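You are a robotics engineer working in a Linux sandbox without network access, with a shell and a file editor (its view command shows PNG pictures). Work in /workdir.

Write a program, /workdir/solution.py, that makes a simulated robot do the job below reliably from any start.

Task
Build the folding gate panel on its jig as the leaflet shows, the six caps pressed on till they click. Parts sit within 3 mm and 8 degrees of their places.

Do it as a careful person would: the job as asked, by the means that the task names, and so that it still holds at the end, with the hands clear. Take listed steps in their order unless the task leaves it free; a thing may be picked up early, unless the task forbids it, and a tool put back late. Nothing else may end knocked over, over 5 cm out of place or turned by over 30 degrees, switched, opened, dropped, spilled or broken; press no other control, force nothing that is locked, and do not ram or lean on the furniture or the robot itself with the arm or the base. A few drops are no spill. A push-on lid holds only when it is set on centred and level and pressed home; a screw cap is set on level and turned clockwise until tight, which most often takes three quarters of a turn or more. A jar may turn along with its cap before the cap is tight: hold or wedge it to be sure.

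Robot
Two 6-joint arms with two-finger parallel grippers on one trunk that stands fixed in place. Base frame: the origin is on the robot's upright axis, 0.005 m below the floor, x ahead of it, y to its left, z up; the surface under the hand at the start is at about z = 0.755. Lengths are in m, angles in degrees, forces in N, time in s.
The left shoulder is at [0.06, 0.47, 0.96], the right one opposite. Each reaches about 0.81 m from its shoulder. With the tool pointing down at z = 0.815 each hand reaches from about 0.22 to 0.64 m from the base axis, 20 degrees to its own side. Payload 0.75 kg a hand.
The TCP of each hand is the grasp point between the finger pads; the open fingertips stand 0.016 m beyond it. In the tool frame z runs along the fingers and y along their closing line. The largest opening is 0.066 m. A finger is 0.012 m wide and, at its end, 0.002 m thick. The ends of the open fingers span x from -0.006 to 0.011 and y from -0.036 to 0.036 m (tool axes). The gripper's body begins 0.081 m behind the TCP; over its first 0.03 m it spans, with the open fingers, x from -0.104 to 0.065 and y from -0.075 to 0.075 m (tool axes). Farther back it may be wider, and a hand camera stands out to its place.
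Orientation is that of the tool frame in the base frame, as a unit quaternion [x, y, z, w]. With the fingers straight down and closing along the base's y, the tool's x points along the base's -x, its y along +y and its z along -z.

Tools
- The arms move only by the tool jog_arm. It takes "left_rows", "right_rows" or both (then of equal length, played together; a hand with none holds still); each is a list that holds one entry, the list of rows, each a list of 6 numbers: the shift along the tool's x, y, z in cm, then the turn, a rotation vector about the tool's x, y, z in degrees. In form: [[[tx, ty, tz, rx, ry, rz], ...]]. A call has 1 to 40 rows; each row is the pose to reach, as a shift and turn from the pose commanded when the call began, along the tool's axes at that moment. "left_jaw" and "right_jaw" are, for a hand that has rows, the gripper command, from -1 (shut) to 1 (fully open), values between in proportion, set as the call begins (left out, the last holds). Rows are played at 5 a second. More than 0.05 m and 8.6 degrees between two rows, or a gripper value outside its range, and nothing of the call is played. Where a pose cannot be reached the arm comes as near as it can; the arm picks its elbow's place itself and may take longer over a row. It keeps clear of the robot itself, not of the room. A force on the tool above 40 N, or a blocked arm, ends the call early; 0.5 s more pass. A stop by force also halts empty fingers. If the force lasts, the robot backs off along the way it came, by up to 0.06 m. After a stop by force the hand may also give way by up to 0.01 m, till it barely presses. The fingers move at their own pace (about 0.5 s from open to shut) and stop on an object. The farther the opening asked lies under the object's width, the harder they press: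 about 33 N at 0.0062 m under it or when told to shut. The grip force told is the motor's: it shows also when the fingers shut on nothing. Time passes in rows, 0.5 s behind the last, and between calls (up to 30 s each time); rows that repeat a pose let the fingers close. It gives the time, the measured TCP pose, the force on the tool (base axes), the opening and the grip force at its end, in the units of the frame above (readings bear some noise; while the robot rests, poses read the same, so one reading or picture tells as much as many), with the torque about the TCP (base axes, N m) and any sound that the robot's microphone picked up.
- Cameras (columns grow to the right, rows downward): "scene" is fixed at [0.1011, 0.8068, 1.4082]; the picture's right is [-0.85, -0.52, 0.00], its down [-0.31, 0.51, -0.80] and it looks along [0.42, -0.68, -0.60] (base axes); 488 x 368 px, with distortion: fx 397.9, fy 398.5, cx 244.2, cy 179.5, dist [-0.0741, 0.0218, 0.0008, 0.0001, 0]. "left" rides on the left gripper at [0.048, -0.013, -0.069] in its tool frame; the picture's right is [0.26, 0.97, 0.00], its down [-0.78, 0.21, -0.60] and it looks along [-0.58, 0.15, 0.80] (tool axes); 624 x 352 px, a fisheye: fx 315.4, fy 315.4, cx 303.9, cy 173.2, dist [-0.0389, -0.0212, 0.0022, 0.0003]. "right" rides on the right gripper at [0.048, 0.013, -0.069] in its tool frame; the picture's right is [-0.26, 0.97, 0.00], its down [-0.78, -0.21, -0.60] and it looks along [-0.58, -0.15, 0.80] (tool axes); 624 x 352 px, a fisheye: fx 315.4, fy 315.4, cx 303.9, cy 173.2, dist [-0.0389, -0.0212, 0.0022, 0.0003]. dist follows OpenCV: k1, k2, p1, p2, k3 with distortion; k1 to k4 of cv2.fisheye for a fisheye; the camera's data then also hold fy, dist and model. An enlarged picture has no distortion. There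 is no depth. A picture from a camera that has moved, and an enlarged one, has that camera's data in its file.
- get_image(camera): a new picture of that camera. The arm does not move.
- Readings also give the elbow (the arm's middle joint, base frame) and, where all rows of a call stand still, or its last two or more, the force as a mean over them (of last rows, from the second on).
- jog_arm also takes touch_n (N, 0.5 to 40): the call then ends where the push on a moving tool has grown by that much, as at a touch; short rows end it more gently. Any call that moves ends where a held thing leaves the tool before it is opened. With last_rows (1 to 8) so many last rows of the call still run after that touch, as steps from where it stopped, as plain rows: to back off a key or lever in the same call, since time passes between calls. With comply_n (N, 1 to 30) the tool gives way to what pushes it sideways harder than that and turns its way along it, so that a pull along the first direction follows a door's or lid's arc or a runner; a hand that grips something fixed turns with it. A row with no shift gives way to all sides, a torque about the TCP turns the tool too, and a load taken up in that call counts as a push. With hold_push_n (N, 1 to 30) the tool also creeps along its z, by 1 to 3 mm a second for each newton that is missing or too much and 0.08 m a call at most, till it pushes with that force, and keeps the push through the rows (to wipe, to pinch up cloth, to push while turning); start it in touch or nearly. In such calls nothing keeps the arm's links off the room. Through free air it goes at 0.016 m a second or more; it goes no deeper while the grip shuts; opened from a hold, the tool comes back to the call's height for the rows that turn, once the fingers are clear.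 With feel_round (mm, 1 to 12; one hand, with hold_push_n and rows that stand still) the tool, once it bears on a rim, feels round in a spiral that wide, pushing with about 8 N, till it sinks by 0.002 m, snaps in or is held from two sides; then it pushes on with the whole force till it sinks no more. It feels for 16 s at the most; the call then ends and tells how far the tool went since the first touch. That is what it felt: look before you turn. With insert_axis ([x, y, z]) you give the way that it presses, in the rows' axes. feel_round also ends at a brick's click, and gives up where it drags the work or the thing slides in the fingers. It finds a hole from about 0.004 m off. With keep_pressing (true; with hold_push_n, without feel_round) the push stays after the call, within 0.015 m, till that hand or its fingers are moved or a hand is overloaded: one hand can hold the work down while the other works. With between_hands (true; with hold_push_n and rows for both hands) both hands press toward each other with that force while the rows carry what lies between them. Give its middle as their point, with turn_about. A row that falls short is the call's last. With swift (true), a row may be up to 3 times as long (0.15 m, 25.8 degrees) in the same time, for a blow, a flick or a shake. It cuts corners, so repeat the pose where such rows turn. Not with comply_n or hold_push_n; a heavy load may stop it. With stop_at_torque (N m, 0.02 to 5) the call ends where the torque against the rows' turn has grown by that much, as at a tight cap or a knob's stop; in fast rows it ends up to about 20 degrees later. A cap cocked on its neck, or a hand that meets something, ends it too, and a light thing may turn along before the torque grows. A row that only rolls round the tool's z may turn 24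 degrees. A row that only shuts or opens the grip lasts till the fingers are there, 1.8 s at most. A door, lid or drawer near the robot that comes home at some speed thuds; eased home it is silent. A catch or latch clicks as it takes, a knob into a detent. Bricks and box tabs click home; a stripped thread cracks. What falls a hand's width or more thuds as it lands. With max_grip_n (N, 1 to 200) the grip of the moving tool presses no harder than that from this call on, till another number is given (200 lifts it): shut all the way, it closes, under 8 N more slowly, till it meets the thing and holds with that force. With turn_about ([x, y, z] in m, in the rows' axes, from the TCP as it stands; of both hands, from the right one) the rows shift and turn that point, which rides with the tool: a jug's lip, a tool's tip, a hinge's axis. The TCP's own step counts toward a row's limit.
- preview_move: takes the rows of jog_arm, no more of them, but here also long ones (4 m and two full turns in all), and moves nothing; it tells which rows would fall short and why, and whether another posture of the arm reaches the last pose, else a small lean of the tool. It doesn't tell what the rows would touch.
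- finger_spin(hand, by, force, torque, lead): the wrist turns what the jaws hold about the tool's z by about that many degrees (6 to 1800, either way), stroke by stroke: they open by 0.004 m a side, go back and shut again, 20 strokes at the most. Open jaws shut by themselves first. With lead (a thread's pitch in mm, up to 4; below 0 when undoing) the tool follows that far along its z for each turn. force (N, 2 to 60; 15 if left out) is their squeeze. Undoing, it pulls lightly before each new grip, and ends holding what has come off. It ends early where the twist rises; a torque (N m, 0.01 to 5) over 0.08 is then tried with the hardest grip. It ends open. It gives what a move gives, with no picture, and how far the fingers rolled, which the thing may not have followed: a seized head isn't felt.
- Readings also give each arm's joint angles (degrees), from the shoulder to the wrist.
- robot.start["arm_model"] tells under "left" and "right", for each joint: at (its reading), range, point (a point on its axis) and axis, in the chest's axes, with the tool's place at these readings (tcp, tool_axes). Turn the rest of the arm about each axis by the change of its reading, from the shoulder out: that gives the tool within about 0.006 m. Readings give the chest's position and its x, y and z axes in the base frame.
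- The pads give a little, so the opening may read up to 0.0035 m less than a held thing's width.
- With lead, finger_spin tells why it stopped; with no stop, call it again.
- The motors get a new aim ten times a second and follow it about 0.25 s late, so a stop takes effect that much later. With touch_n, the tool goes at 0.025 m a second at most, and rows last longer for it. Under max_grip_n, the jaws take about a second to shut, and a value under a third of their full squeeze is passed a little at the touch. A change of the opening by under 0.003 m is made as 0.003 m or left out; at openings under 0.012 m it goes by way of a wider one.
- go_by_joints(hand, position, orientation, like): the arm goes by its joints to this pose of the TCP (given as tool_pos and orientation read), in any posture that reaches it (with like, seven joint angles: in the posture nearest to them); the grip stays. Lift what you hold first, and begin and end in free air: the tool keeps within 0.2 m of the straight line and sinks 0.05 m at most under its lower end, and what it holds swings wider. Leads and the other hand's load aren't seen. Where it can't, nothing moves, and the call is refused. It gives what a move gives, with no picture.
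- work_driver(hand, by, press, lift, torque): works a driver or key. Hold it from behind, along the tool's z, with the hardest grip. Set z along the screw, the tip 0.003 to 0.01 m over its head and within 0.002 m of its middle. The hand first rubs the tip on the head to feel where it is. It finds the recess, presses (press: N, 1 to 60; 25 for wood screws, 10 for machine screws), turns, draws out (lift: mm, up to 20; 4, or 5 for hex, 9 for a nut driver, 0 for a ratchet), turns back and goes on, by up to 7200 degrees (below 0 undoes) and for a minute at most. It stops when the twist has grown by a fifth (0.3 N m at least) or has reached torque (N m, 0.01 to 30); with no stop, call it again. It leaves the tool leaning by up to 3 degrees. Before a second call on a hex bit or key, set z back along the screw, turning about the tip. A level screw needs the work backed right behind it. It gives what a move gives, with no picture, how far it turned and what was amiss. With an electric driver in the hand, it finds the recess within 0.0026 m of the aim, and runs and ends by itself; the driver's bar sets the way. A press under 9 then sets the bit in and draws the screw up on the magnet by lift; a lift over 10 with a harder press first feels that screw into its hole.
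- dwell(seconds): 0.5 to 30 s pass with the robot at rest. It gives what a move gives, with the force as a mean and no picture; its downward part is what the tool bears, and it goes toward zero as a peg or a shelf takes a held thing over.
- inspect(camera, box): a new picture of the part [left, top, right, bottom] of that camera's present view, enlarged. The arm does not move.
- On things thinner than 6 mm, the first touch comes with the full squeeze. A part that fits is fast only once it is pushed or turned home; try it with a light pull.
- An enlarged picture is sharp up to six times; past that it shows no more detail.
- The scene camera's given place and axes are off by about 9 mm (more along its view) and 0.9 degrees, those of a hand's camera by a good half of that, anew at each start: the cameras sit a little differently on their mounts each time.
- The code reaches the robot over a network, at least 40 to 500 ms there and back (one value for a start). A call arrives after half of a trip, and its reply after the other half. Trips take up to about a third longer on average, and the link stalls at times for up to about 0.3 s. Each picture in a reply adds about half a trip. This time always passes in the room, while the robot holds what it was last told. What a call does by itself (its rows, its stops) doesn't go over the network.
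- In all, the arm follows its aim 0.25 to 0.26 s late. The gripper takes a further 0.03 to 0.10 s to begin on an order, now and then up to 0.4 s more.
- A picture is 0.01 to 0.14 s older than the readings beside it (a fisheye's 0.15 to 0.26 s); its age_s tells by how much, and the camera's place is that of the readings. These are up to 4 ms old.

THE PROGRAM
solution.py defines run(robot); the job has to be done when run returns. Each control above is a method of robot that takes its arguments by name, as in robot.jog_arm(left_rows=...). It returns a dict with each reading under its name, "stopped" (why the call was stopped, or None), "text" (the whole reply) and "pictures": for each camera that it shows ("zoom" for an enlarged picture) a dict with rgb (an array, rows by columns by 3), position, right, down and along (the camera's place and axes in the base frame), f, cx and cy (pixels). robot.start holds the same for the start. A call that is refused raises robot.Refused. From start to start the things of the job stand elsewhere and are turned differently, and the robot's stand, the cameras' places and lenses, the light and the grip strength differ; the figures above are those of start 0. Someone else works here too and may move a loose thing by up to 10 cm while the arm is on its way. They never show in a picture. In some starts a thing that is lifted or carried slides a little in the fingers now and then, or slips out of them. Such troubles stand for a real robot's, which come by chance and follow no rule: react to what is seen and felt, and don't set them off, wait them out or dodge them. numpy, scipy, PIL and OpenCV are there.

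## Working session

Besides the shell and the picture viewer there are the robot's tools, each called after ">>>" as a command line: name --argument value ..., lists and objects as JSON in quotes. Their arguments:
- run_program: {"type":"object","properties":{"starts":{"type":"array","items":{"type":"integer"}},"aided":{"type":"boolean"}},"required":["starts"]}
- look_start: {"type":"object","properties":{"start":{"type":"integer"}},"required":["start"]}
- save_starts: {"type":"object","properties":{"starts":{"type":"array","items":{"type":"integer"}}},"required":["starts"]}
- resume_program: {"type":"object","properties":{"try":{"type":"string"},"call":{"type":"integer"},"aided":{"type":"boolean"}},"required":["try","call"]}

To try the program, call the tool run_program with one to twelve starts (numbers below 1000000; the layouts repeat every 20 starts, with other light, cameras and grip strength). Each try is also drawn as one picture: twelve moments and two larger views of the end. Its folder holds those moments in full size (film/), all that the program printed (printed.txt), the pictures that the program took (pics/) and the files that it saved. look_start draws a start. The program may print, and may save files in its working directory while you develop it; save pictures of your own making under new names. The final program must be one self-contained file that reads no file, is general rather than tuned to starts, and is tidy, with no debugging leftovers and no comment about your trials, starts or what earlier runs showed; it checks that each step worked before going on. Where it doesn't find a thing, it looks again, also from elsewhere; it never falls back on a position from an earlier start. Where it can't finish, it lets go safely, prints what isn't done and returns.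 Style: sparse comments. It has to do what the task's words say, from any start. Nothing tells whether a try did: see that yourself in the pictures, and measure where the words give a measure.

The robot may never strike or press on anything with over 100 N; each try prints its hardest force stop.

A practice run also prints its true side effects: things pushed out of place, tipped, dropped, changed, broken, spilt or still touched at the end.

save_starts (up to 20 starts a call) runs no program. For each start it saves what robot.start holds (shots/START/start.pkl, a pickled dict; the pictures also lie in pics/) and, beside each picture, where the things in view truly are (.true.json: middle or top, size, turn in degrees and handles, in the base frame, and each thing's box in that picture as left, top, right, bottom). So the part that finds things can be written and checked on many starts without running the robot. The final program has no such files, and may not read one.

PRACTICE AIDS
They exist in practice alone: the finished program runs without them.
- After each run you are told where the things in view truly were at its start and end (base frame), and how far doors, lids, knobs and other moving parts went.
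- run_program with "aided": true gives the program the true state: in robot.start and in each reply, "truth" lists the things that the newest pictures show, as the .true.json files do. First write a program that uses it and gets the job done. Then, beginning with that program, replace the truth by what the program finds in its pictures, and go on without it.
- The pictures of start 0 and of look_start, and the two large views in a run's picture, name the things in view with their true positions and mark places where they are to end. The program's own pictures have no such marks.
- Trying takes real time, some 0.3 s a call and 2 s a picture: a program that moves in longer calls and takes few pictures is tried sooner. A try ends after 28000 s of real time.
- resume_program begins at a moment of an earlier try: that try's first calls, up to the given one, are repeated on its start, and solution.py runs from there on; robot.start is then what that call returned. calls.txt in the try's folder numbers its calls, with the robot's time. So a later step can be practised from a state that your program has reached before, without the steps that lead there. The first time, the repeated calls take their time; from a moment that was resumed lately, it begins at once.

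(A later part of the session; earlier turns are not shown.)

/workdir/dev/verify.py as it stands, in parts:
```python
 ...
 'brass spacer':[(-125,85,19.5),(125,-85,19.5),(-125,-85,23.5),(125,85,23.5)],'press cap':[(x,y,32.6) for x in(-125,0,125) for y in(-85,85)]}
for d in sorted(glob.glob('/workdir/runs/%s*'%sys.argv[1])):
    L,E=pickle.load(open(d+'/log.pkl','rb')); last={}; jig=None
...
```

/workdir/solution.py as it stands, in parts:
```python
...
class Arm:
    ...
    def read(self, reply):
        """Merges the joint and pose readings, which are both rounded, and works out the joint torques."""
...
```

>>> run_program --starts '[800112,800233,800354,800475,800596,800717,800838,800959,801080,801201,801322,801443]'

```text
start 800112: the program ran to its end; ended at 1363 s after 822 calls; force stops 0; side effects: none; picture: runs/055_start800112/film.png
truly, at the start (base frame, m): gate jig middle [0.469, -0.076, 0.755], turned -3.0 degrees; gate post middle [0.491, 0.199, 0.771], turned -91.0 degrees; gate post middle [0.491, 0.247, 0.771], turned -91.0 degrees; gate post middle [0.492, 0.295, 0.771], turned -91.0 degrees; riveted slat middle [0.48, -0.309, 0.771], turned -95.0 degrees; plain slat middle [0.484, -0.268, 0.768], turned -95.0 degrees; riveted slat middle [0.473, -0.391, 0.771], turned -95.0 degrees; plain slat middle [0.476, -0.35, 0.768], turned -95.0 degrees; brass spacer middle [0.4, 0.14, 0.767], turned -91.0 degrees; brass spacer middle [0.46, 0.139, 0.767], turned -91.0 degrees; brass spacer middle [0.52, 0.138, 0.767], turned -91.0 degrees; brass spacer middle [0.58, 0.137, 0.767], turned -91.0 degrees; press cap middle [0.356, -0.458, 0.763], turned -112.0 degrees; press cap middle [0.417, -0.424, 0.763], turned -81.0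 degrees; press cap middle [0.448, -0.464, 0.763], turned -68.0 degrees; press cap middle [0.469, -0.418, 0.763], turned -4.0 degrees
truly, at the end (base frame, m): gate jig middle [0.469, -0.076, 0.755], turned -3.0 degrees; gate post middle [0.594, -0.083, 0.774], turned 177.0 degrees; gate post middle [0.47, -0.076, 0.774], turned 177.0 degrees; gate post middle [0.344, -0.069, 0.774], turned -3.0 degrees; riveted slat middle [0.532, -0.079, 0.778], turned 140.0 degrees; plain slat middle [0.532, -0.079, 0.779], turned 33.0 degrees; riveted slat middle [0.407, -0.073, 0.778], turned -39.0 degrees; plain slat middle [0.408, -0.073, 0.779], turned -147.0 degrees; brass spacer middle [0.589, -0.168, 0.775], turned -132.0 degrees; brass spacer middle [0.6, 0.002, 0.779], turned -30.0 degrees; brass spacer middle [0.34, -0.154, 0.779], turned -111.0 degrees; press cap middle [0.349, 0.016, 0.788], turned -91.0 degrees; press cap middle [0.474, 0.009, 0.788], turned -102.0 degrees; press cap middle [0.59, -0.168, 0.788], turned -88.0 degrees; press cap middle [0.599, 0.002, 0.788], turned -43.0 degrees; press cap middle [0.465, -0.161, 0.788], turned 41.0 degrees
Trying again: the plain slat slipped out.
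The panel is built and all six caps have clicked.

start 800233: the program ran to its end; ended at 1552 s after 899 calls; force stops 0; side effects: none; picture: runs/055_start800233/film.png
truly, at the start (base frame, m): gate jig middle [0.53, 0.03, 0.768], turned -83.0 degrees; gate post middle [0.499, 0.329, 0.784], turned -69.0 degrees; gate post middle [0.482, 0.374, 0.784], turned -69.0 degrees; gate post middle [0.465, 0.419, 0.784], turned -69.0 degrees; riveted slat middle [0.54, -0.219, 0.783], turned -83.0 degrees; plain slat middle [0.535, -0.179, 0.78], turned -83.0 degrees; riveted slat middle [0.55, -0.301, 0.783], turned -83.0 degrees; plain slat middle [0.545, -0.26, 0.78], turned -83.0 degrees; brass spacer middle [0.437, 0.241, 0.779], turned -69.0 degrees; brass spacer middle [0.493, 0.262, 0.779], turned -69.0 degrees; press cap middle [0.455, -0.346, 0.775], turned 17.0 degrees; press cap middle [0.499, -0.339, 0.775], turned -104.0 degrees; press cap middle [0.535, -0.359, 0.775], turned 7.0 degrees; press cap middle [0.626, -0.329, 0.775], turned 156.0 degrees; press cap middle [0.409, -0.284, 0.764], turned -138.0 degrees; press cap middle [0.66, -0.344, 0.775], turned 7.0 degrees
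truly, at the end (base frame, m): gate jig middle [0.53, 0.03, 0.768], turned -83.0 degrees; gate post middle [0.53, 0.03, 0.787], turned -83.0 degrees; gate post middle [0.515, 0.154, 0.787], turned 97.0 degrees; gate post middle [0.546, -0.093, 0.787], turned -83.0 degrees; riveted slat middle [0.522, 0.091, 0.79], turned 61.0 degrees; plain slat middle [0.522, 0.092, 0.791], turned -47.0 degrees; riveted slat middle [0.538, -0.032, 0.79], turned 61.0 degrees; plain slat middle [0.538, -0.032, 0.791], turned -47.0 degrees; brass spacer middle [0.63, -0.083, 0.791], turned -85.0 degrees; brass spacer middle [0.461, -0.104, 0.787], turned -39.0 degrees; press cap middle [0.431, 0.144, 0.8], turned -3.0 degrees; press cap middle [0.63, -0.083, 0.8], turned -25.0 degrees; press cap middle [0.614, 0.04, 0.8], turned 180.0 degrees; press cap middle [0.461, -0.104, 0.8], turned 46.0 degrees; gate post board middle [0.494, 0.343, 0.769], turned -69.0 degrees; gate slat board middle [0.546, -0.27, 0.768], turned -83.0 degrees
The panel is built and all six caps have clicked.

start 800354: the program ran to its end; ended at 1575 s after 759 calls; force stops 0; side effects: none; picture: runs/055_start800354/film.png
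truly, at the start (base frame, m): gate jig middle [0.427, -0.041, 0.763], turned -93.0 degrees; gate post middle [0.405, 0.255, 0.779], turned -79.0 degrees; gate post middle [0.395, 0.302, 0.779], turned -79.0 degrees; gate post middle [0.386, 0.349, 0.779], turned -79.0 degrees; riveted slat middle [0.38, -0.296, 0.778], turned -87.0 degrees; plain slat middle [0.378, -0.255, 0.775], turned -87.0 degrees; riveted slat middle [0.385, -0.378, 0.778], turned -87.0 degrees; plain slat middle [0.383, -0.337, 0.775], turned -87.0 degrees; brass spacer middle [0.328, 0.179, 0.774], turned -79.0 degrees; brass spacer middle [0.387, 0.191, 0.774], turned -79.0 degrees; brass spacer middle [0.446, 0.202, 0.774], turned -79.0 degrees; brass spacer middle [0.505, 0.214, 0.774], turned -79.0 degrees; press cap middle [0.283, -0.44, 0.77], turned 3.0 degrees; press cap middle [0.317, -0.432, 0.77], turned 62.0 degrees; press cap middle [0.366, -0.435, 0.77], turned 3.0 degrees; press cap middle [0.408, -0.433, 0.77], turned 3.0 degrees
truly, at the end (base frame, m): gate jig middle [0.427, -0.041, 0.763], turned -93.0 degrees; gate post middle [0.433, 0.083, 0.782], turned 87.0 degrees; gate post middle [0.421, -0.166, 0.782], turned 87.0 degrees; gate post middle [0.427, -0.041, 0.782], turned 87.0 degrees; riveted slat middle [0.424, -0.104, 0.785], turned -129.0 degrees; plain slat middle [0.424, -0.104, 0.786], turned 123.0 degrees; riveted slat middle [0.43, 0.021, 0.785], turned -129.0 degrees; plain slat middle [0.43, 0.021, 0.786], turned 123.0 degrees; brass spacer middle [0.506, -0.17, 0.786], turned -133.0 degrees; brass spacer middle [0.518, 0.079, 0.782], turned -177.0 degrees; brass spacer middle [0.336, -0.162, 0.782], turned -35.0 degrees; press cap middle [0.336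, -0.161, 0.795], turned -28.0 degrees; press cap middle [0.518, 0.079, 0.795], turned -29.0 degrees; press cap middle [0.342, -0.037, 0.795], turned 43.0 degrees; press cap middle [0.512, -0.045, 0.795], turned -18.0 degrees; press cap middle [0.506, -0.17, 0.795], turned 3.0 degrees
The panel is built and all six caps have clicked.

start 800475: the program ran to its end; ended at 1310 s after 769 calls; force stops 0; side effects: none; picture: runs/055_start800475/film.png
truly, at the start (base frame, m): gate jig middle [0.416, -0.041, 0.762], turned 14.0 degrees; gate post middle [0.473, 0.284, 0.778], turned -77.0 degrees; gate post middle [0.462, 0.331, 0.778], turned -77.0 degrees; gate post middle [0.451, 0.378, 0.778], turned -77.0 degrees; riveted slat middle [0.427, -0.275, 0.777], turned -89.0 degrees; plain slat middle [0.426, -0.234, 0.774], turned -89.0 degrees; riveted slat middle [0.428, -0.357, 0.777], turned -89.0 degrees; plain slat middle [0.428, -0.316, 0.774], turned -89.0 degrees; brass spacer middle [0.399, 0.205, 0.773], turned -77.0 degrees; brass spacer middle [0.516, 0.233, 0.773], turned -77.0 degrees; brass spacer middle [0.574, 0.246, 0.773], turned -77.0 degrees; press cap middle [0.289, -0.284, 0.758], turned 64.0 degrees; press cap middle [0.365, -0.39, 0.769], turned 4.0 degrees; press cap middle [0.4, -0.431, 0.769], turned 123.0 degrees; press cap middle [0.45, -0.412, 0.769], turned 1.0 degrees; press cap middle [0.364, -0.427, 0.769], turned 7.0 degrees
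truly, at the end (base frame, m): gate jig middle [0.416, -0.04, 0.762], turned 14.0 degrees; gate post middle [0.295, -0.071, 0.781], turned 14.0 degrees; gate post middle [0.416, -0.041, 0.781], turned 14.0 degrees; gate post middle [0.537, -0.01, 0.781], turned 14.0 degrees; riveted slat middle [0.355, -0.056, 0.784], turned 158.0 degrees; plain slat middle [0.355, -0.056, 0.785], turned -129.0 degrees; riveted slat middle [0.476, -0.025, 0.784], turned 158.0 degrees; plain slat middle [0.477, -0.025, 0.785], turned 51.0 degrees; brass spacer middle [0.558, -0.092, 0.781], turned -136.0 degrees; brass spacer middle [0.316, -0.154, 0.785], turned -80.0 degrees; brass spacer middle [0.515, 0.073, 0.785], turned -95.0 degrees; press cap middle [0.437, -0.123, 0.794], turned 13.0 degrees; press cap middle [0.558, -0.092, 0.794], turned -16.0 degrees; press cap middle [0.395, 0.042, 0.794], turned 123.0 degrees; press cap middle [0.515, 0.073, 0.794], turned -29.0 degrees; press cap middle [0.274, 0.011, 0.794], turned 55.0 degrees
Trying again: the plain slat slipped out.
The panel is built and all six caps have clicked.

start 800596: the program ran to its end; ended at 1496 s after 823 calls; force stops 0; side effects: none; picture: runs/055_start800596/film.png
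truly, at the start (base frame, m): gate jig middle [0.453, 0.03, 0.763], turned -81.0 degrees; gate post middle [0.38, 0.321, 0.779], turned -82.0 degrees; gate post middle [0.374, 0.368, 0.779], turned -82.0 degrees; gate post middle [0.367, 0.416, 0.779], turned -82.0 degrees; riveted slat middle [0.472, -0.219, 0.779], turned -81.0 degrees; plain slat middle [0.465, -0.179, 0.776], turned -81.0 degrees; riveted slat middle [0.484, -0.3, 0.779], turned -81.0 degrees; plain slat middle [0.478, -0.26, 0.776], turned -81.0 degrees; brass spacer middle [0.299, 0.249, 0.775], turned -82.0 degrees; brass spacer middle [0.358, 0.257, 0.775], turned -82.0 degrees; brass spacer middle [0.418, 0.265, 0.775], turned -82.0 degrees; brass spacer middle [0.477, 0.273, 0.775], turned -82.0 degrees; press cap middle [0.389, -0.372, 0.771], turned 9.0 degrees; press cap middle [0.428, -0.344, 0.771], turned -166.0 degrees; press cap middle [0.472, -0.359, 0.771], turned 9.0 degrees; press cap middle [0.508, -0.332, 0.771], turned 55.0 degrees
truly, at the end (base frame, m): gate jig middle [0.453, 0.03, 0.763], turned -81.0 degrees; gate post middle [0.473, -0.093, 0.782], turned -81.0 degrees; gate post middle [0.434, 0.154, 0.782], turned 99.0 degrees; gate post middle [0.454, 0.03, 0.782], turned 99.0 degrees; riveted slat middle [0.463, -0.031, 0.786], turned 62.0 degrees; plain slat middle [0.464, -0.032, 0.787], turned -45.0 degrees; riveted slat middle [0.444, 0.092, 0.786], turned -117.0 degrees; plain slat middle [0.444, 0.092, 0.787], turned 135.0 degrees; brass spacer middle [0.518, 0.167, 0.783], turned -163.0 degrees; brass spacer middle [0.389, -0.106, 0.783], turned 119.0 degrees; brass spacer middle [0.557, -0.08, 0.787], turned 113.0 degrees; press cap middle [0.538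, 0.043, 0.796], turned -104.0 degrees; press cap middle [0.518, 0.167, 0.796], turned -65.0 degrees; press cap middle [0.389, -0.106, 0.796], turned 29.0 degrees; press cap middle [0.35, 0.141, 0.796], turned 44.0 degrees; press cap middle [0.37, 0.017, 0.796], turned 89.0 degrees
Trying again: the cap is not where it should be.
The panel is built and all six caps have clicked.

start 800717: the program ran to its end; ended at 1388 s after 833 calls; force stops 0; side effects: none; picture: runs/055_start800717/film.png
truly, at the start (base frame, m): gate jig middle [0.428, -0.027, 0.757], turned -93.0 degrees; gate post middle [0.436, 0.26, 0.773], turned -81.0 degrees; gate post middle [0.429, 0.307, 0.773], turned -81.0 degrees; gate post middle [0.422, 0.355, 0.773], turned -81.0 degrees; riveted slat middle [0.396, -0.275, 0.772], turned -93.0 degrees; plain slat middle [0.398, -0.234, 0.769], turned -93.0 degrees; riveted slat middle [0.393, -0.357, 0.772], turned -93.0 degrees; plain slat middle [0.395, -0.316, 0.769], turned -93.0 degrees; brass spacer middle [0.356, 0.187, 0.768], turned -81.0 degrees; brass spacer middle [0.415, 0.196, 0.768], turned -81.0 degrees; brass spacer middle [0.475, 0.205, 0.768], turned -81.0 degrees; brass spacer middle [0.534, 0.214, 0.768], turned -81.0 degrees; press cap middle [0.311, -0.385, 0.764], turned -16.0 degrees; press cap middle [0.339, -0.427, 0.764], turned 98.0 degrees; press cap middle [0.459, -0.437, 0.764], turned -162.0 degrees; press cap middle [0.256, -0.404, 0.754], turned 86.0 degrees
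truly, at the end (base frame, m): gate jig middle [0.428, -0.027, 0.757], turned -93.0 degrees; gate post middle [0.434, 0.097, 0.776], turned 87.0 degrees; gate post middle [0.428, -0.028, 0.776], turned 87.0 degrees; gate post middle [0.422, -0.152, 0.776], turned 87.0 degrees; riveted slat middle [0.431, 0.034, 0.779], turned -129.0 degrees; plain slat middle [0.425, -0.09, 0.78], turned 124.0 degrees; riveted slat middle [0.425, -0.091, 0.779], turned -129.0 degrees; plain slat middle [0.431, 0.034, 0.78], turned 124.0 degrees; brass spacer middle [0.519, 0.093, 0.776], turned 1.0 degrees; brass spacer middle [0.349, 0.101, 0.78], turned -89.0 degrees; brass spacer middle [0.337, -0.148, 0.776], turned -51.0 degrees; press cap middle [0.518, 0.093, 0.79], turned -76.0 degrees; press cap middle [0.513, -0.032, 0.79], turned 58.0 degrees; press cap middle [0.507, -0.156, 0.79], turned 178.0 degrees; press cap middle [0.338, -0.148, 0.79], turned 25.0 degrees; press cap middle [0.343, -0.024, 0.79], turned 1.0 degrees
Trying again: the cap lies another way round.
Trying again: no arm can bring a cap to its place.
Trying again: the cap lies another way round.
The panel is built and all six caps have clicked.

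start 800838: the program ran to its end; ended at 1560 s after 783 calls; force stops 0; side effects: none; picture: runs/055_start800838/film.png
truly, at the start (base frame, m): gate jig middle [0.463, -0.025, 0.758], turned -87.0 degrees; gate post middle [0.467, 0.302, 0.774], turned -74.0 degrees; gate post middle [0.454, 0.348, 0.774], turned -74.0 degrees; gate post middle [0.441, 0.394, 0.774], turned -74.0 degrees; riveted slat middle [0.458, -0.275, 0.773], turned -87.0 degrees; plain slat middle [0.455, -0.234, 0.77], turned -87.0 degrees; riveted slat middle [0.463, -0.357, 0.773], turned -87.0 degrees; plain slat middle [0.46, -0.316, 0.77], turned -87.0 degrees; brass spacer middle [0.398, 0.219, 0.769], turned -74.0 degrees; brass spacer middle [0.455, 0.236, 0.769], turned -74.0 degrees; brass spacer middle [0.513, 0.253, 0.769], turned -74.0 degrees; brass spacer middle [0.571, 0.27, 0.769], turned -74.0 degrees; press cap middle [0.346, -0.436, 0.765], turned -7.0 degrees; press cap middle [0.403, -0.416, 0.765], turned 3.0 degrees; press cap middle [0.445, -0.414, 0.765], turned 3.0 degrees; press cap middle [0.487, -0.411, 0.765], turned 3.0 degrees
truly, at the end (base frame, m): gate jig middle [0.463, -0.025, 0.758], turned -87.0 degrees; gate post middle [0.463, -0.025, 0.777], turned -87.0 degrees; gate post middle [0.456, 0.099, 0.777], turned 93.0 degrees; gate post middle [0.47, -0.15, 0.777], turned -87.0 degrees; riveted slat middle [0.467, -0.087, 0.78], turned 57.0 degrees; plain slat middle [0.467, -0.087, 0.781], turned 130.0 degrees; riveted slat middle [0.459, 0.038, 0.78], turned -123.0 degrees; plain slat middle [0.459, 0.038, 0.781], turned 129.0 degrees; brass spacer middle [0.555, -0.145, 0.781], turned -133.0 degrees; press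 cap middle [0.548, -0.02, 0.79], turned -77.0 degrees; press cap middle [0.385, -0.154, 0.79], turned 33.0 degrees; press cap middle [0.378, -0.03, 0.79], turned 33.0 degrees; press cap middle [0.371, 0.094, 0.79], turned -6.0 degrees; press cap middle [0.555, -0.145, 0.79], turned -1.0 degrees; press cap middle [0.541, 0.105, 0.79], turned 133.0 degrees; gate slat board middle [0.461, -0.326, 0.758], turned -87.0 degrees
The panel is built and all six caps have clicked.

start 800959: the program ran to its end; ended at 1781 s after 937 calls; force stops 0; side effects: none; picture: runs/055_start800959/film.png
truly, at the start (base frame, m): gate jig middle [0.641, -0.563, 0.77], turned -130.0 degrees; gate post middle [0.813, -0.336, 0.786], turned -119.0 degrees; gate post middle [0.836, -0.294, 0.786], turned -119.0 degrees; gate post middle [0.86, -0.252, 0.786], turned -119.0 degrees; riveted slat middle [0.465, -0.741, 0.785], turned -130.0 degrees; plain slat middle [0.492, -0.709, 0.782], turned -130.0 degrees; riveted slat middle [0.413, -0.803, 0.785], turned -130.0 degrees; plain slat middle [0.439, -0.772, 0.782], turned -130.0 degrees; brass spacer middle [0.705, -0.344, 0.781], turned -119.0 degrees; brass spacer middle [0.757, -0.373, 0.781], turned -119.0 degrees; brass spacer middle [0.809, -0.403, 0.781], turned -119.0 degrees; brass spacer middle [0.862, -0.432, 0.781], turned -119.0 degrees; press cap middle [0.411, -0.886, 0.777], turned -130.0 degrees; press cap middle [0.306, -0.715, 0.766], turned -21.0 degrees; press cap middle [0.36, -0.833, 0.777], turned -40.0 degrees; press cap middle [0.392, -0.86, 0.777], turned -40.0 degrees
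truly, at the end (base frame, m): gate jig middle [0.641, -0.563, 0.77], turned -130.0 degrees; gate post middle [0.721, -0.468, 0.789], turned -130.0 degrees; gate post middle [0.641, -0.563, 0.789], turned -130.0 degrees; gate post middle [0.561, -0.659, 0.789], turned -130.0 degrees; riveted slat middle [0.681, -0.515, 0.792], turned -166.0 degrees; plain slat middle [0.681, -0.516, 0.793], turned -94.0 degrees; riveted slat middle [0.601, -0.611, 0.792], turned 14.0 degrees; plain slat middle [0.601, -0.611, 0.793], turned 86.0 degrees; brass spacer middle [0.496, -0.604, 0.789], turned 156.0 degrees; brass spacer middle [0.656, -0.413, 0.793], turned -135.0 degrees; press cap middle [0.626, -0.714, 0.803], turned -91.0 degrees; press cap middle [0.576, -0.509, 0.803], turned -61.0 degrees; press cap middle [0.706, -0.618, 0.803], turned 61.0 degrees; press cap middle [0.656, -0.413, 0.803], turned 51.0 degrees; press cap middle [0.786, -0.523, 0.803], turned 39.0 degrees; press cap middle [0.496, -0.604, 0.803], turned 10.0 degrees
Trying again: the post slipped out.
Trying again: the spacer is not where it should be.
The panel is built and all six caps have clicked.

start 801080: the program ran to its end; ended at 1460 s after 749 calls; force stops 0; side effects: none; picture: runs/055_start801080/film.png
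truly, at the start (base frame, m): gate jig middle [0.397, 0.041, 0.753], turned 5.0 degrees; gate post middle [0.419, 0.367, 0.769], turned -62.0 degrees; gate post middle [0.396, 0.409, 0.769], turned -62.0 degrees; gate post middle [0.374, 0.451, 0.769], turned -62.0 degrees; riveted slat middle [0.459, -0.208, 0.768], turned -82.0 degrees; plain slat middle [0.454, -0.167, 0.765], turned -82.0 degrees; riveted slat middle [0.47, -0.289, 0.768], turned -82.0 degrees; plain slat middle [0.465, -0.248, 0.765], turned -82.0 degrees; brass spacer middle [0.368, 0.271, 0.764], turned -62.0 degrees; brass spacer middle [0.421, 0.3, 0.764], turned -62.0 degrees; brass spacer middle [0.474, 0.328, 0.764], turned -62.0 degrees; brass spacer middle [0.527, 0.357, 0.764], turned -62.0 degrees; press cap middle [0.364, -0.37, 0.76], turned 174.0 degrees; press cap middle [0.415, -0.353, 0.76], turned 8.0 degrees; press cap middle [0.449, -0.334, 0.76], turned 51.0 degrees; press cap middle [0.488, -0.331, 0.76], turned -26.0 degrees
truly, at the end (base frame, m): gate jig middle [0.396, 0.041, 0.753], turned 5.0 degrees; gate post middle [0.396, 0.041, 0.772], turned 5.0 degrees; gate post middle [0.52, 0.052, 0.772], turned 5.0 degrees; gate post middle [0.272, 0.03, 0.772], turned -175.0 degrees; riveted slat middle [0.459, 0.046, 0.775], turned -31.0 degrees; plain slat middle [0.458, 0.046, 0.776], turned -138.0 degrees; riveted slat middle [0.334, 0.035, 0.775], turned 149.0 degrees; plain slat middle [0.334, 0.036, 0.776], turned -139.0 degrees; brass spacer middle [0.279, -0.055, 0.776], turned 47.0 degrees; brass spacer middle [0.528, -0.033, 0.772], turned 29.0 degrees; brass spacer middle [0.513, 0.137, 0.776], turned -112.0 degrees; press cap middle [0.528, -0.033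, 0.785], turned 124.0 degrees; press cap middle [0.404, -0.044, 0.785], turned 17.0 degrees; press cap middle [0.389, 0.125, 0.785], turned 21.0 degrees; press cap middle [0.279, -0.055, 0.785], turned 24.0 degrees; press cap middle [0.513, 0.136, 0.785], turned 78.0 degrees
The panel is built and all six caps have clicked.

start 801201: the program ran to its end; ended at 1337 s after 685 calls; force stops 0; side effects: none; picture: runs/055_start801201/film.png
truly, at the start (base frame, m): gate jig middle [0.45, -0.649, 0.762], turned -146.0 degrees; gate post middle [0.732, -0.482, 0.778], turned -133.0 degrees; gate post middle [0.764, -0.447, 0.778], turned -133.0 degrees; gate post middle [0.797, -0.412, 0.778], turned -133.0 degrees; riveted slat middle [0.292, -0.852, 0.777], turned -137.0 degrees; plain slat middle [0.322, -0.825, 0.774], turned -137.0 degrees; riveted slat middle [0.232, -0.908, 0.777], turned -137.0 degrees; plain slat middle [0.262, -0.88, 0.774], turned -137.0 degrees; brass spacer middle [0.625, -0.465, 0.773], turned -133.0 degrees; brass spacer middle [0.669, -0.506, 0.773], turned -133.0 degrees; brass spacer middle [0.713, -0.547, 0.773], turned -133.0 degrees; brass spacer middle [0.757, -0.587, 0.773], turned -133.0 degrees; press cap middle [0.137, -0.809, 0.758], turned -103.0 degrees; press cap middle [0.109, -0.827, 0.758], turned -49.0 degrees; press cap middle [0.195, -0.918, 0.769], turned -177.0 degrees; press cap middle [0.205, -0.961, 0.769], turned -47.0 degrees
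truly, at the end (base frame, m): gate jig middle [0.45, -0.649, 0.762], turned -146.0 degrees; gate post middle [0.554, -0.58, 0.781], turned -146.0 degrees; gate post middle [0.451, -0.649, 0.781], turned -146.0 degrees; gate post middle [0.346, -0.718, 0.781], turned -146.0 degrees; riveted slat middle [0.398, -0.683, 0.784], turned -3.0 degrees; plain slat middle [0.398, -0.684, 0.785], turned -110.0 degrees; riveted slat middle [0.502, -0.614, 0.784], turned -2.0 degrees; plain slat middle [0.502, -0.615, 0.785], turned 70.0 degrees; brass spacer middle [0.299, -0.648, 0.781], turned -101.0 degrees; press cap middle [0.498, -0.72, 0.795], turned 2.0 degrees; press cap middle [0.506, -0.509, 0.795], turned -163.0 degrees; press cap middle [0.601, -0.65, 0.795], turned 43.0 degrees; press cap middle [0.404, -0.578, 0.795], turned 23.0 degrees; press cap middle [0.299, -0.648, 0.795], turned 33.0 degrees
The panel is built and all six caps have clicked.

start 801322: the program ran to its end; ended at 1443 s after 753 calls; force stops 0; side effects: none; picture: runs/055_start801322/film.png
truly, at the start (base frame, m): gate jig middle [0.437, -0.125, 0.757], turned 168.0 degrees; gate post middle [0.48, 0.173, 0.773], turned -97.0 degrees; gate post middle [0.485, 0.221, 0.773], turned -97.0 degrees; gate post middle [0.491, 0.268, 0.773], turned -97.0 degrees; riveted slat middle [0.408, -0.391, 0.772], turned -105.0 degrees; plain slat middle [0.419, -0.351, 0.769], turned -105.0 degrees; riveted slat middle [0.386, -0.47, 0.772], turned -105.0 degrees; plain slat middle [0.397, -0.43, 0.769], turned -105.0 degrees; brass spacer middle [0.383, 0.124, 0.768], turned -97.0 degrees; brass spacer middle [0.443, 0.117, 0.768], turned -97.0 degrees; brass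 spacer middle [0.502, 0.11, 0.768], turned -97.0 degrees; brass spacer middle [0.562, 0.103, 0.768], turned -97.0 degrees; press cap middle [0.27, -0.496, 0.764], turned -15.0 degrees; press cap middle [0.31, -0.492, 0.764], turned -75.0 degrees; press cap middle [0.351, -0.518, 0.764], turned -15.0 degrees; press cap middle [0.391, -0.529, 0.764], turned -15.0 degrees
truly, at the end (base frame, m): gate jig middle [0.437, -0.125, 0.757], turned 168.0 degrees; gate post middle [0.559, -0.152, 0.776], turned 168.0 degrees; gate post middle [0.315, -0.098, 0.776], turned 168.0 degrees; gate post middle [0.437, -0.125, 0.776], turned -13.0 degrees; riveted slat middle [0.498, -0.138, 0.779], turned -49.0 degrees; plain slat middle [0.498, -0.138, 0.78], turned -156.0 degrees; riveted slat middle [0.376, -0.111, 0.779], turned -49.0 degrees; plain slat middle [0.376, -0.112, 0.78], turned 24.0 degrees; brass spacer middle [0.333, -0.015, 0.776], turned -128.0 degrees; brass spacer middle [0.297, -0.181, 0.78], turned -108.0 degrees; press cap middle [0.418, -0.208, 0.789], turned 74.0 degrees; press cap middle [0.456, -0.042, 0.789], turned -23.0 degrees; press cap middle [0.577, -0.069, 0.789], turned 87.0 degrees; press cap middle [0.54, -0.235, 0.789], turned -35.0 degrees; gate slat board middle [0.394, -0.44, 0.757], turned -105.0 degrees; gate post board middle [0.481, 0.188, 0.758], turned -97.0 degrees
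The panel is built and all six caps have clicked.

start 801443: the program ran to its end; ended at 1549 s after 774 calls; force stops 0; side effects: none; picture: runs/055_start801443/film.png
truly, at the start (base frame, m): gate jig middle [0.433, -0.003, 0.761], turned -84.0 degrees; gate post middle [0.376, 0.302, 0.777], turned -102.0 degrees; gate post middle [0.385, 0.349, 0.777], turned -102.0 degrees; gate post middle [0.395, 0.396, 0.777], turned -102.0 degrees; riveted slat middle [0.438, -0.253, 0.777], turned -84.0 degrees; plain slat middle [0.434, -0.212, 0.774], turned -84.0 degrees; riveted slat middle [0.446, -0.334, 0.777], turned -84.0 degrees; plain slat middle [0.442, -0.294, 0.774], turned -84.0 degrees; brass spacer middle [0.276, 0.261, 0.773], turned -102.0 degrees; brass spacer middle [0.334, 0.249, 0.773], turned -102.0 degrees; brass spacer middle [0.393, 0.237, 0.773], turned -102.0 degrees; brass spacer middle [0.452, 0.225, 0.773], turned -102.0 degrees; press cap middle [0.308, -0.359, 0.758], turned -27.0 degrees; press cap middle [0.338, -0.394, 0.769], turned 80.0 degrees; press cap middle [0.444, -0.367, 0.769], turned 113.0 degrees; press cap middle [0.478, -0.371, 0.769], turned -170.0 degrees
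truly, at the end (base frame, m): gate jig middle [0.433, -0.003, 0.761], turned -84.0 degrees; gate post middle [0.421, 0.121, 0.78], turned 96.0 degrees; gate post middle [0.445, -0.128, 0.78], turned -84.0 degrees; gate post middle [0.433, -0.003, 0.78], turned 96.0 degrees; riveted slat middle [0.439, -0.065, 0.784], turned 59.0 degrees; plain slat middle [0.439, -0.065, 0.785], turned 132.0 degrees; riveted slat middle [0.428, 0.059, 0.784], turned -120.0 degrees; plain slat middle [0.427, 0.059, 0.785], turned 132.0 degrees; brass spacer middle [0.53, -0.119, 0.785], turned -91.0 degrees; brass spacer middle [0.361, -0.137, 0.781], turned 87.0 degrees; brass spacer middle [0.505, 0.13, 0.781], turned 177.0 degrees; press cap middle [0.349, -0.011, 0.794], turned -78.0 degrees; press cap middle [0.361, -0.136, 0.794], turned 89.0 degrees; press cap middle [0.518, 0.006, 0.794], turned 83.0 degrees; press cap middle [0.505, 0.129, 0.794], turned -110.0 degrees; press cap middle [0.53, -0.119, 0.794], turned 6.0 degrees
The panel is built and all six caps have clicked.
```

```bash
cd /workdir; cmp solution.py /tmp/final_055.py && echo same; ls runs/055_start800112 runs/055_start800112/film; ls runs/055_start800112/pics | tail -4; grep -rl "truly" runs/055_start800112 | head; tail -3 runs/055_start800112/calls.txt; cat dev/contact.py
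```

```text
same
runs/055_start800112:
calls.txt
film
film.png
pics
printed.txt
solution.py

runs/055_start800112/film:
00_0s.png
01_44s.png
02_105s.png
03_162s.png
04_229s.png
05_322s.png
06_451s.png
07_626s.png
08_866s.png
09_1017s.png
10_1195s.png
11_1363s.png
867_zoom.json
867_zoom.png
868_zoom.json
868_zoom.png
820 1357.2 s jog_arm
821 1358.5 s jog_arm
822 1362.5 s jog_arm
"""python dev/contact.py RUN t0 t1 [size] [every]: last picture of each look of a run without logs -> /tmp/l.png"""
import sys,glob,os,cv2,numpy as np
d='/workdir/runs/'+sys.argv[1]; t0,t1=float(sys.argv[2]),float(sys.argv[3]); size=int(sys.argv[4]) if len(sys.argv)>4 else 200; ev=int(sys.argv[5]) if len(sys.argv)>5 else 1
calls=[l.split() for l in open(d+'/calls.txt')]
files=sorted(glob.glob(d+'/pics/*_zoom.png'),key=lambda f:int(os.path.basename(f).split('_')[0])); it=iter(files); ims=[]
for i,c in enumerate(calls):
    if c[3]=='inspect':
        f=next(it)
        if t0<=float(c[1])<=t1 and (i+1==len(calls) or calls[i+1][3]!='inspect'):
            im=cv2.resize(cv2.imread(f),(size,size),interpolation=cv2.INTER_AREA); im=(255*(im/255.)**.7).astype(np.uint8)
            cv2.putText(im,'%s %ds'%(c[0],float(c[1])),(2,12),0,.42,(0,255,255),1); ims.append(im)
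ims=ims[::ev]; n=max(1,1400//size); ims+=[np.zeros_like(ims[0])]*(-len(ims)%n)
cv2.imwrite('/tmp/l.png',np.vstack([np.hstack(ims[i:i+n]) for i in range(0,len(ims),n)])); print(len(ims))
```

```bash
cd /workdir && cat > dev/ends.py <<'E'
"""python dev/ends.py PREFIX: a late wide picture of each run that shows most of the panel -> /tmp/l.png"""
import sys,glob,os,cv2,json,numpy as np
ims=[]
for d in sorted(glob.glob('/workdir/runs/%s*'%sys.argv[1])):
    files=sorted(glob.glob(d+'/pics/*_zoom.png'),key=lambda f:int(os.path.basename(f).split('_')[0]))
    im=cv2.imread(files[-6]); im=(255*(im/255.)**.7).astype(np.uint8); im=cv2.resize(im,(430,430),interpolation=cv2.INTER_AREA)
    cv2.putText(im,d.split('start')[1],(2,14),0,.5,(0,255,255),1); ims.append(im)
ims+=[ims[0]*0]*(-len(ims)%4)
cv2.imwrite('/tmp/l.png',np.vstack([np.hstack(ims[i:i+4]) for i in range(0,len(ims),4)])); print('ok')
E
python dev/ends.py 055
```

```text
ok
```

View /tmp/l.png

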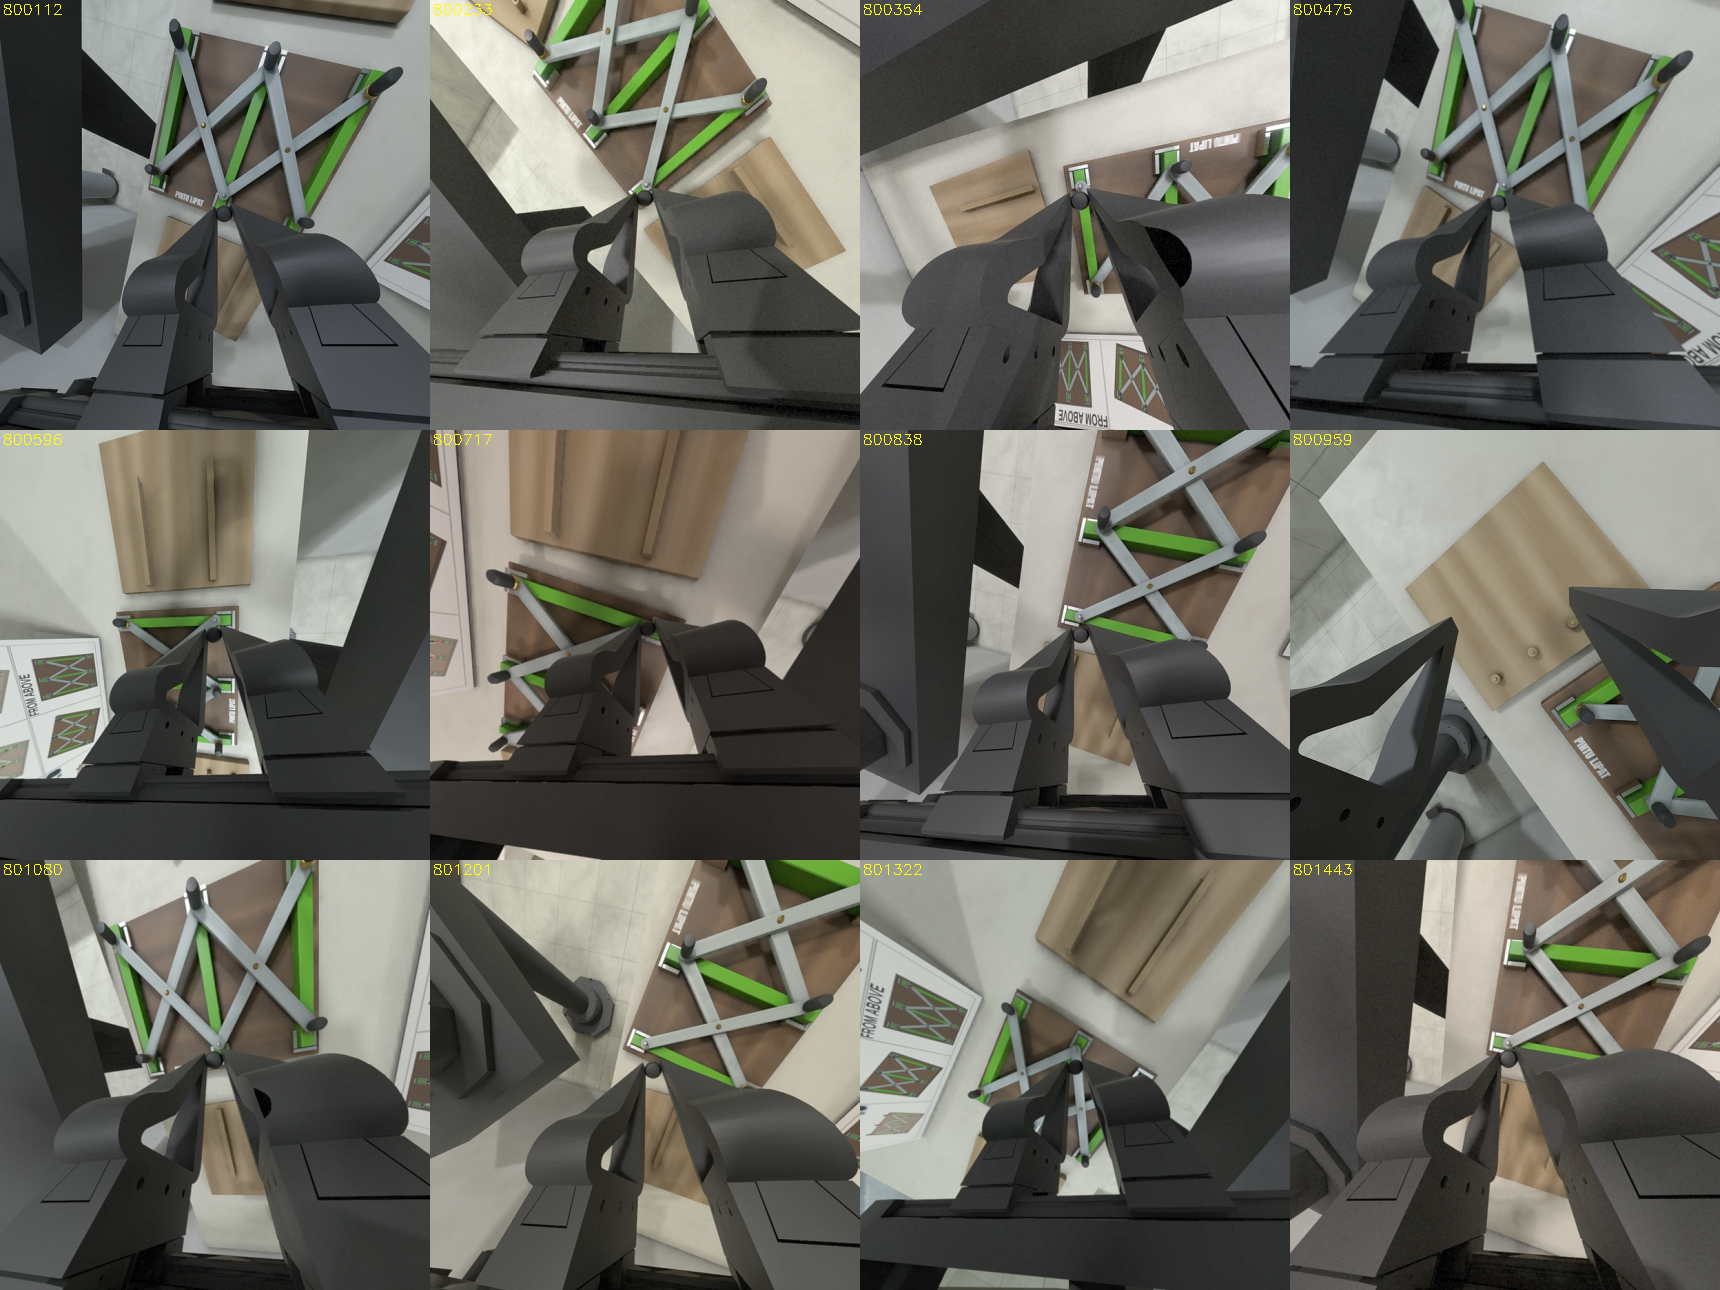

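```bash
cd /workdir && cmp solution.py /tmp/final_055.py && echo same && wc -l solution.py && python -c "import ast;ast.parse(open('solution.py').read());print('parses')" && grep -nE "open\(|truth|pickle|imwrite|DEV|np\.save|np\.load" solution.py; grep -nE "^(import|from) " solution.py; ls; ls -dt */ | head
```

```text
same
2150 solution.py
parses
2:import copy
3:import itertools
5:import cv2
6:import numpy as np
7:from numpy.linalg import inv, norm
8:from scipy.spatial import ConvexHull
9:from scipy.spatial.transform import Rotation
dev
pics
runs
shots
solution.py
src
start0
runs/
dev/
src/
shots/
pics/
start0/
```

```bash
cd /workdir && for f in $(find . -path '*055*' -name printed.txt | sort); do echo "== $f"; tail -n 12 $f | cut -c1-200; done
```

```text
== ./runs/055_start800112/printed.txt
Trying again: the plain slat slipped out.
The panel is built and all six caps have clicked.
== ./runs/055_start800233/printed.txt
The panel is built and all six caps have clicked.
== ./runs/055_start800354/printed.txt
The panel is built and all six caps have clicked.
== ./runs/055_start800475/printed.txt
Trying again: the plain slat slipped out.
The panel is built and all six caps have clicked.
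== ./runs/055_start800596/printed.txt
Trying again: the cap is not where it should be.
The panel is built and all six caps have clicked.
== ./runs/055_start800717/printed.txt
Trying again: the cap lies another way round.
Trying again: no arm can bring a cap to its place.
Trying again: the cap lies another way round.
The panel is built and all six caps have clicked.
== ./runs/055_start800838/printed.txt
The panel is built and all six caps have clicked.
== ./runs/055_start800959/printed.txt
Trying again: the post slipped out.
Trying again: the spacer is not where it should be.
The panel is built and all six caps have clicked.
== ./runs/055_start801080/printed.txt
The panel is built and all six caps have clicked.
== ./runs/055_start801201/printed.txt
The panel is built and all six caps have clicked.
== ./runs/055_start801322/printed.txt
The panel is built and all six caps have clicked.
== ./runs/055_start801443/printed.txt
The panel is built and all six caps have clicked.
```

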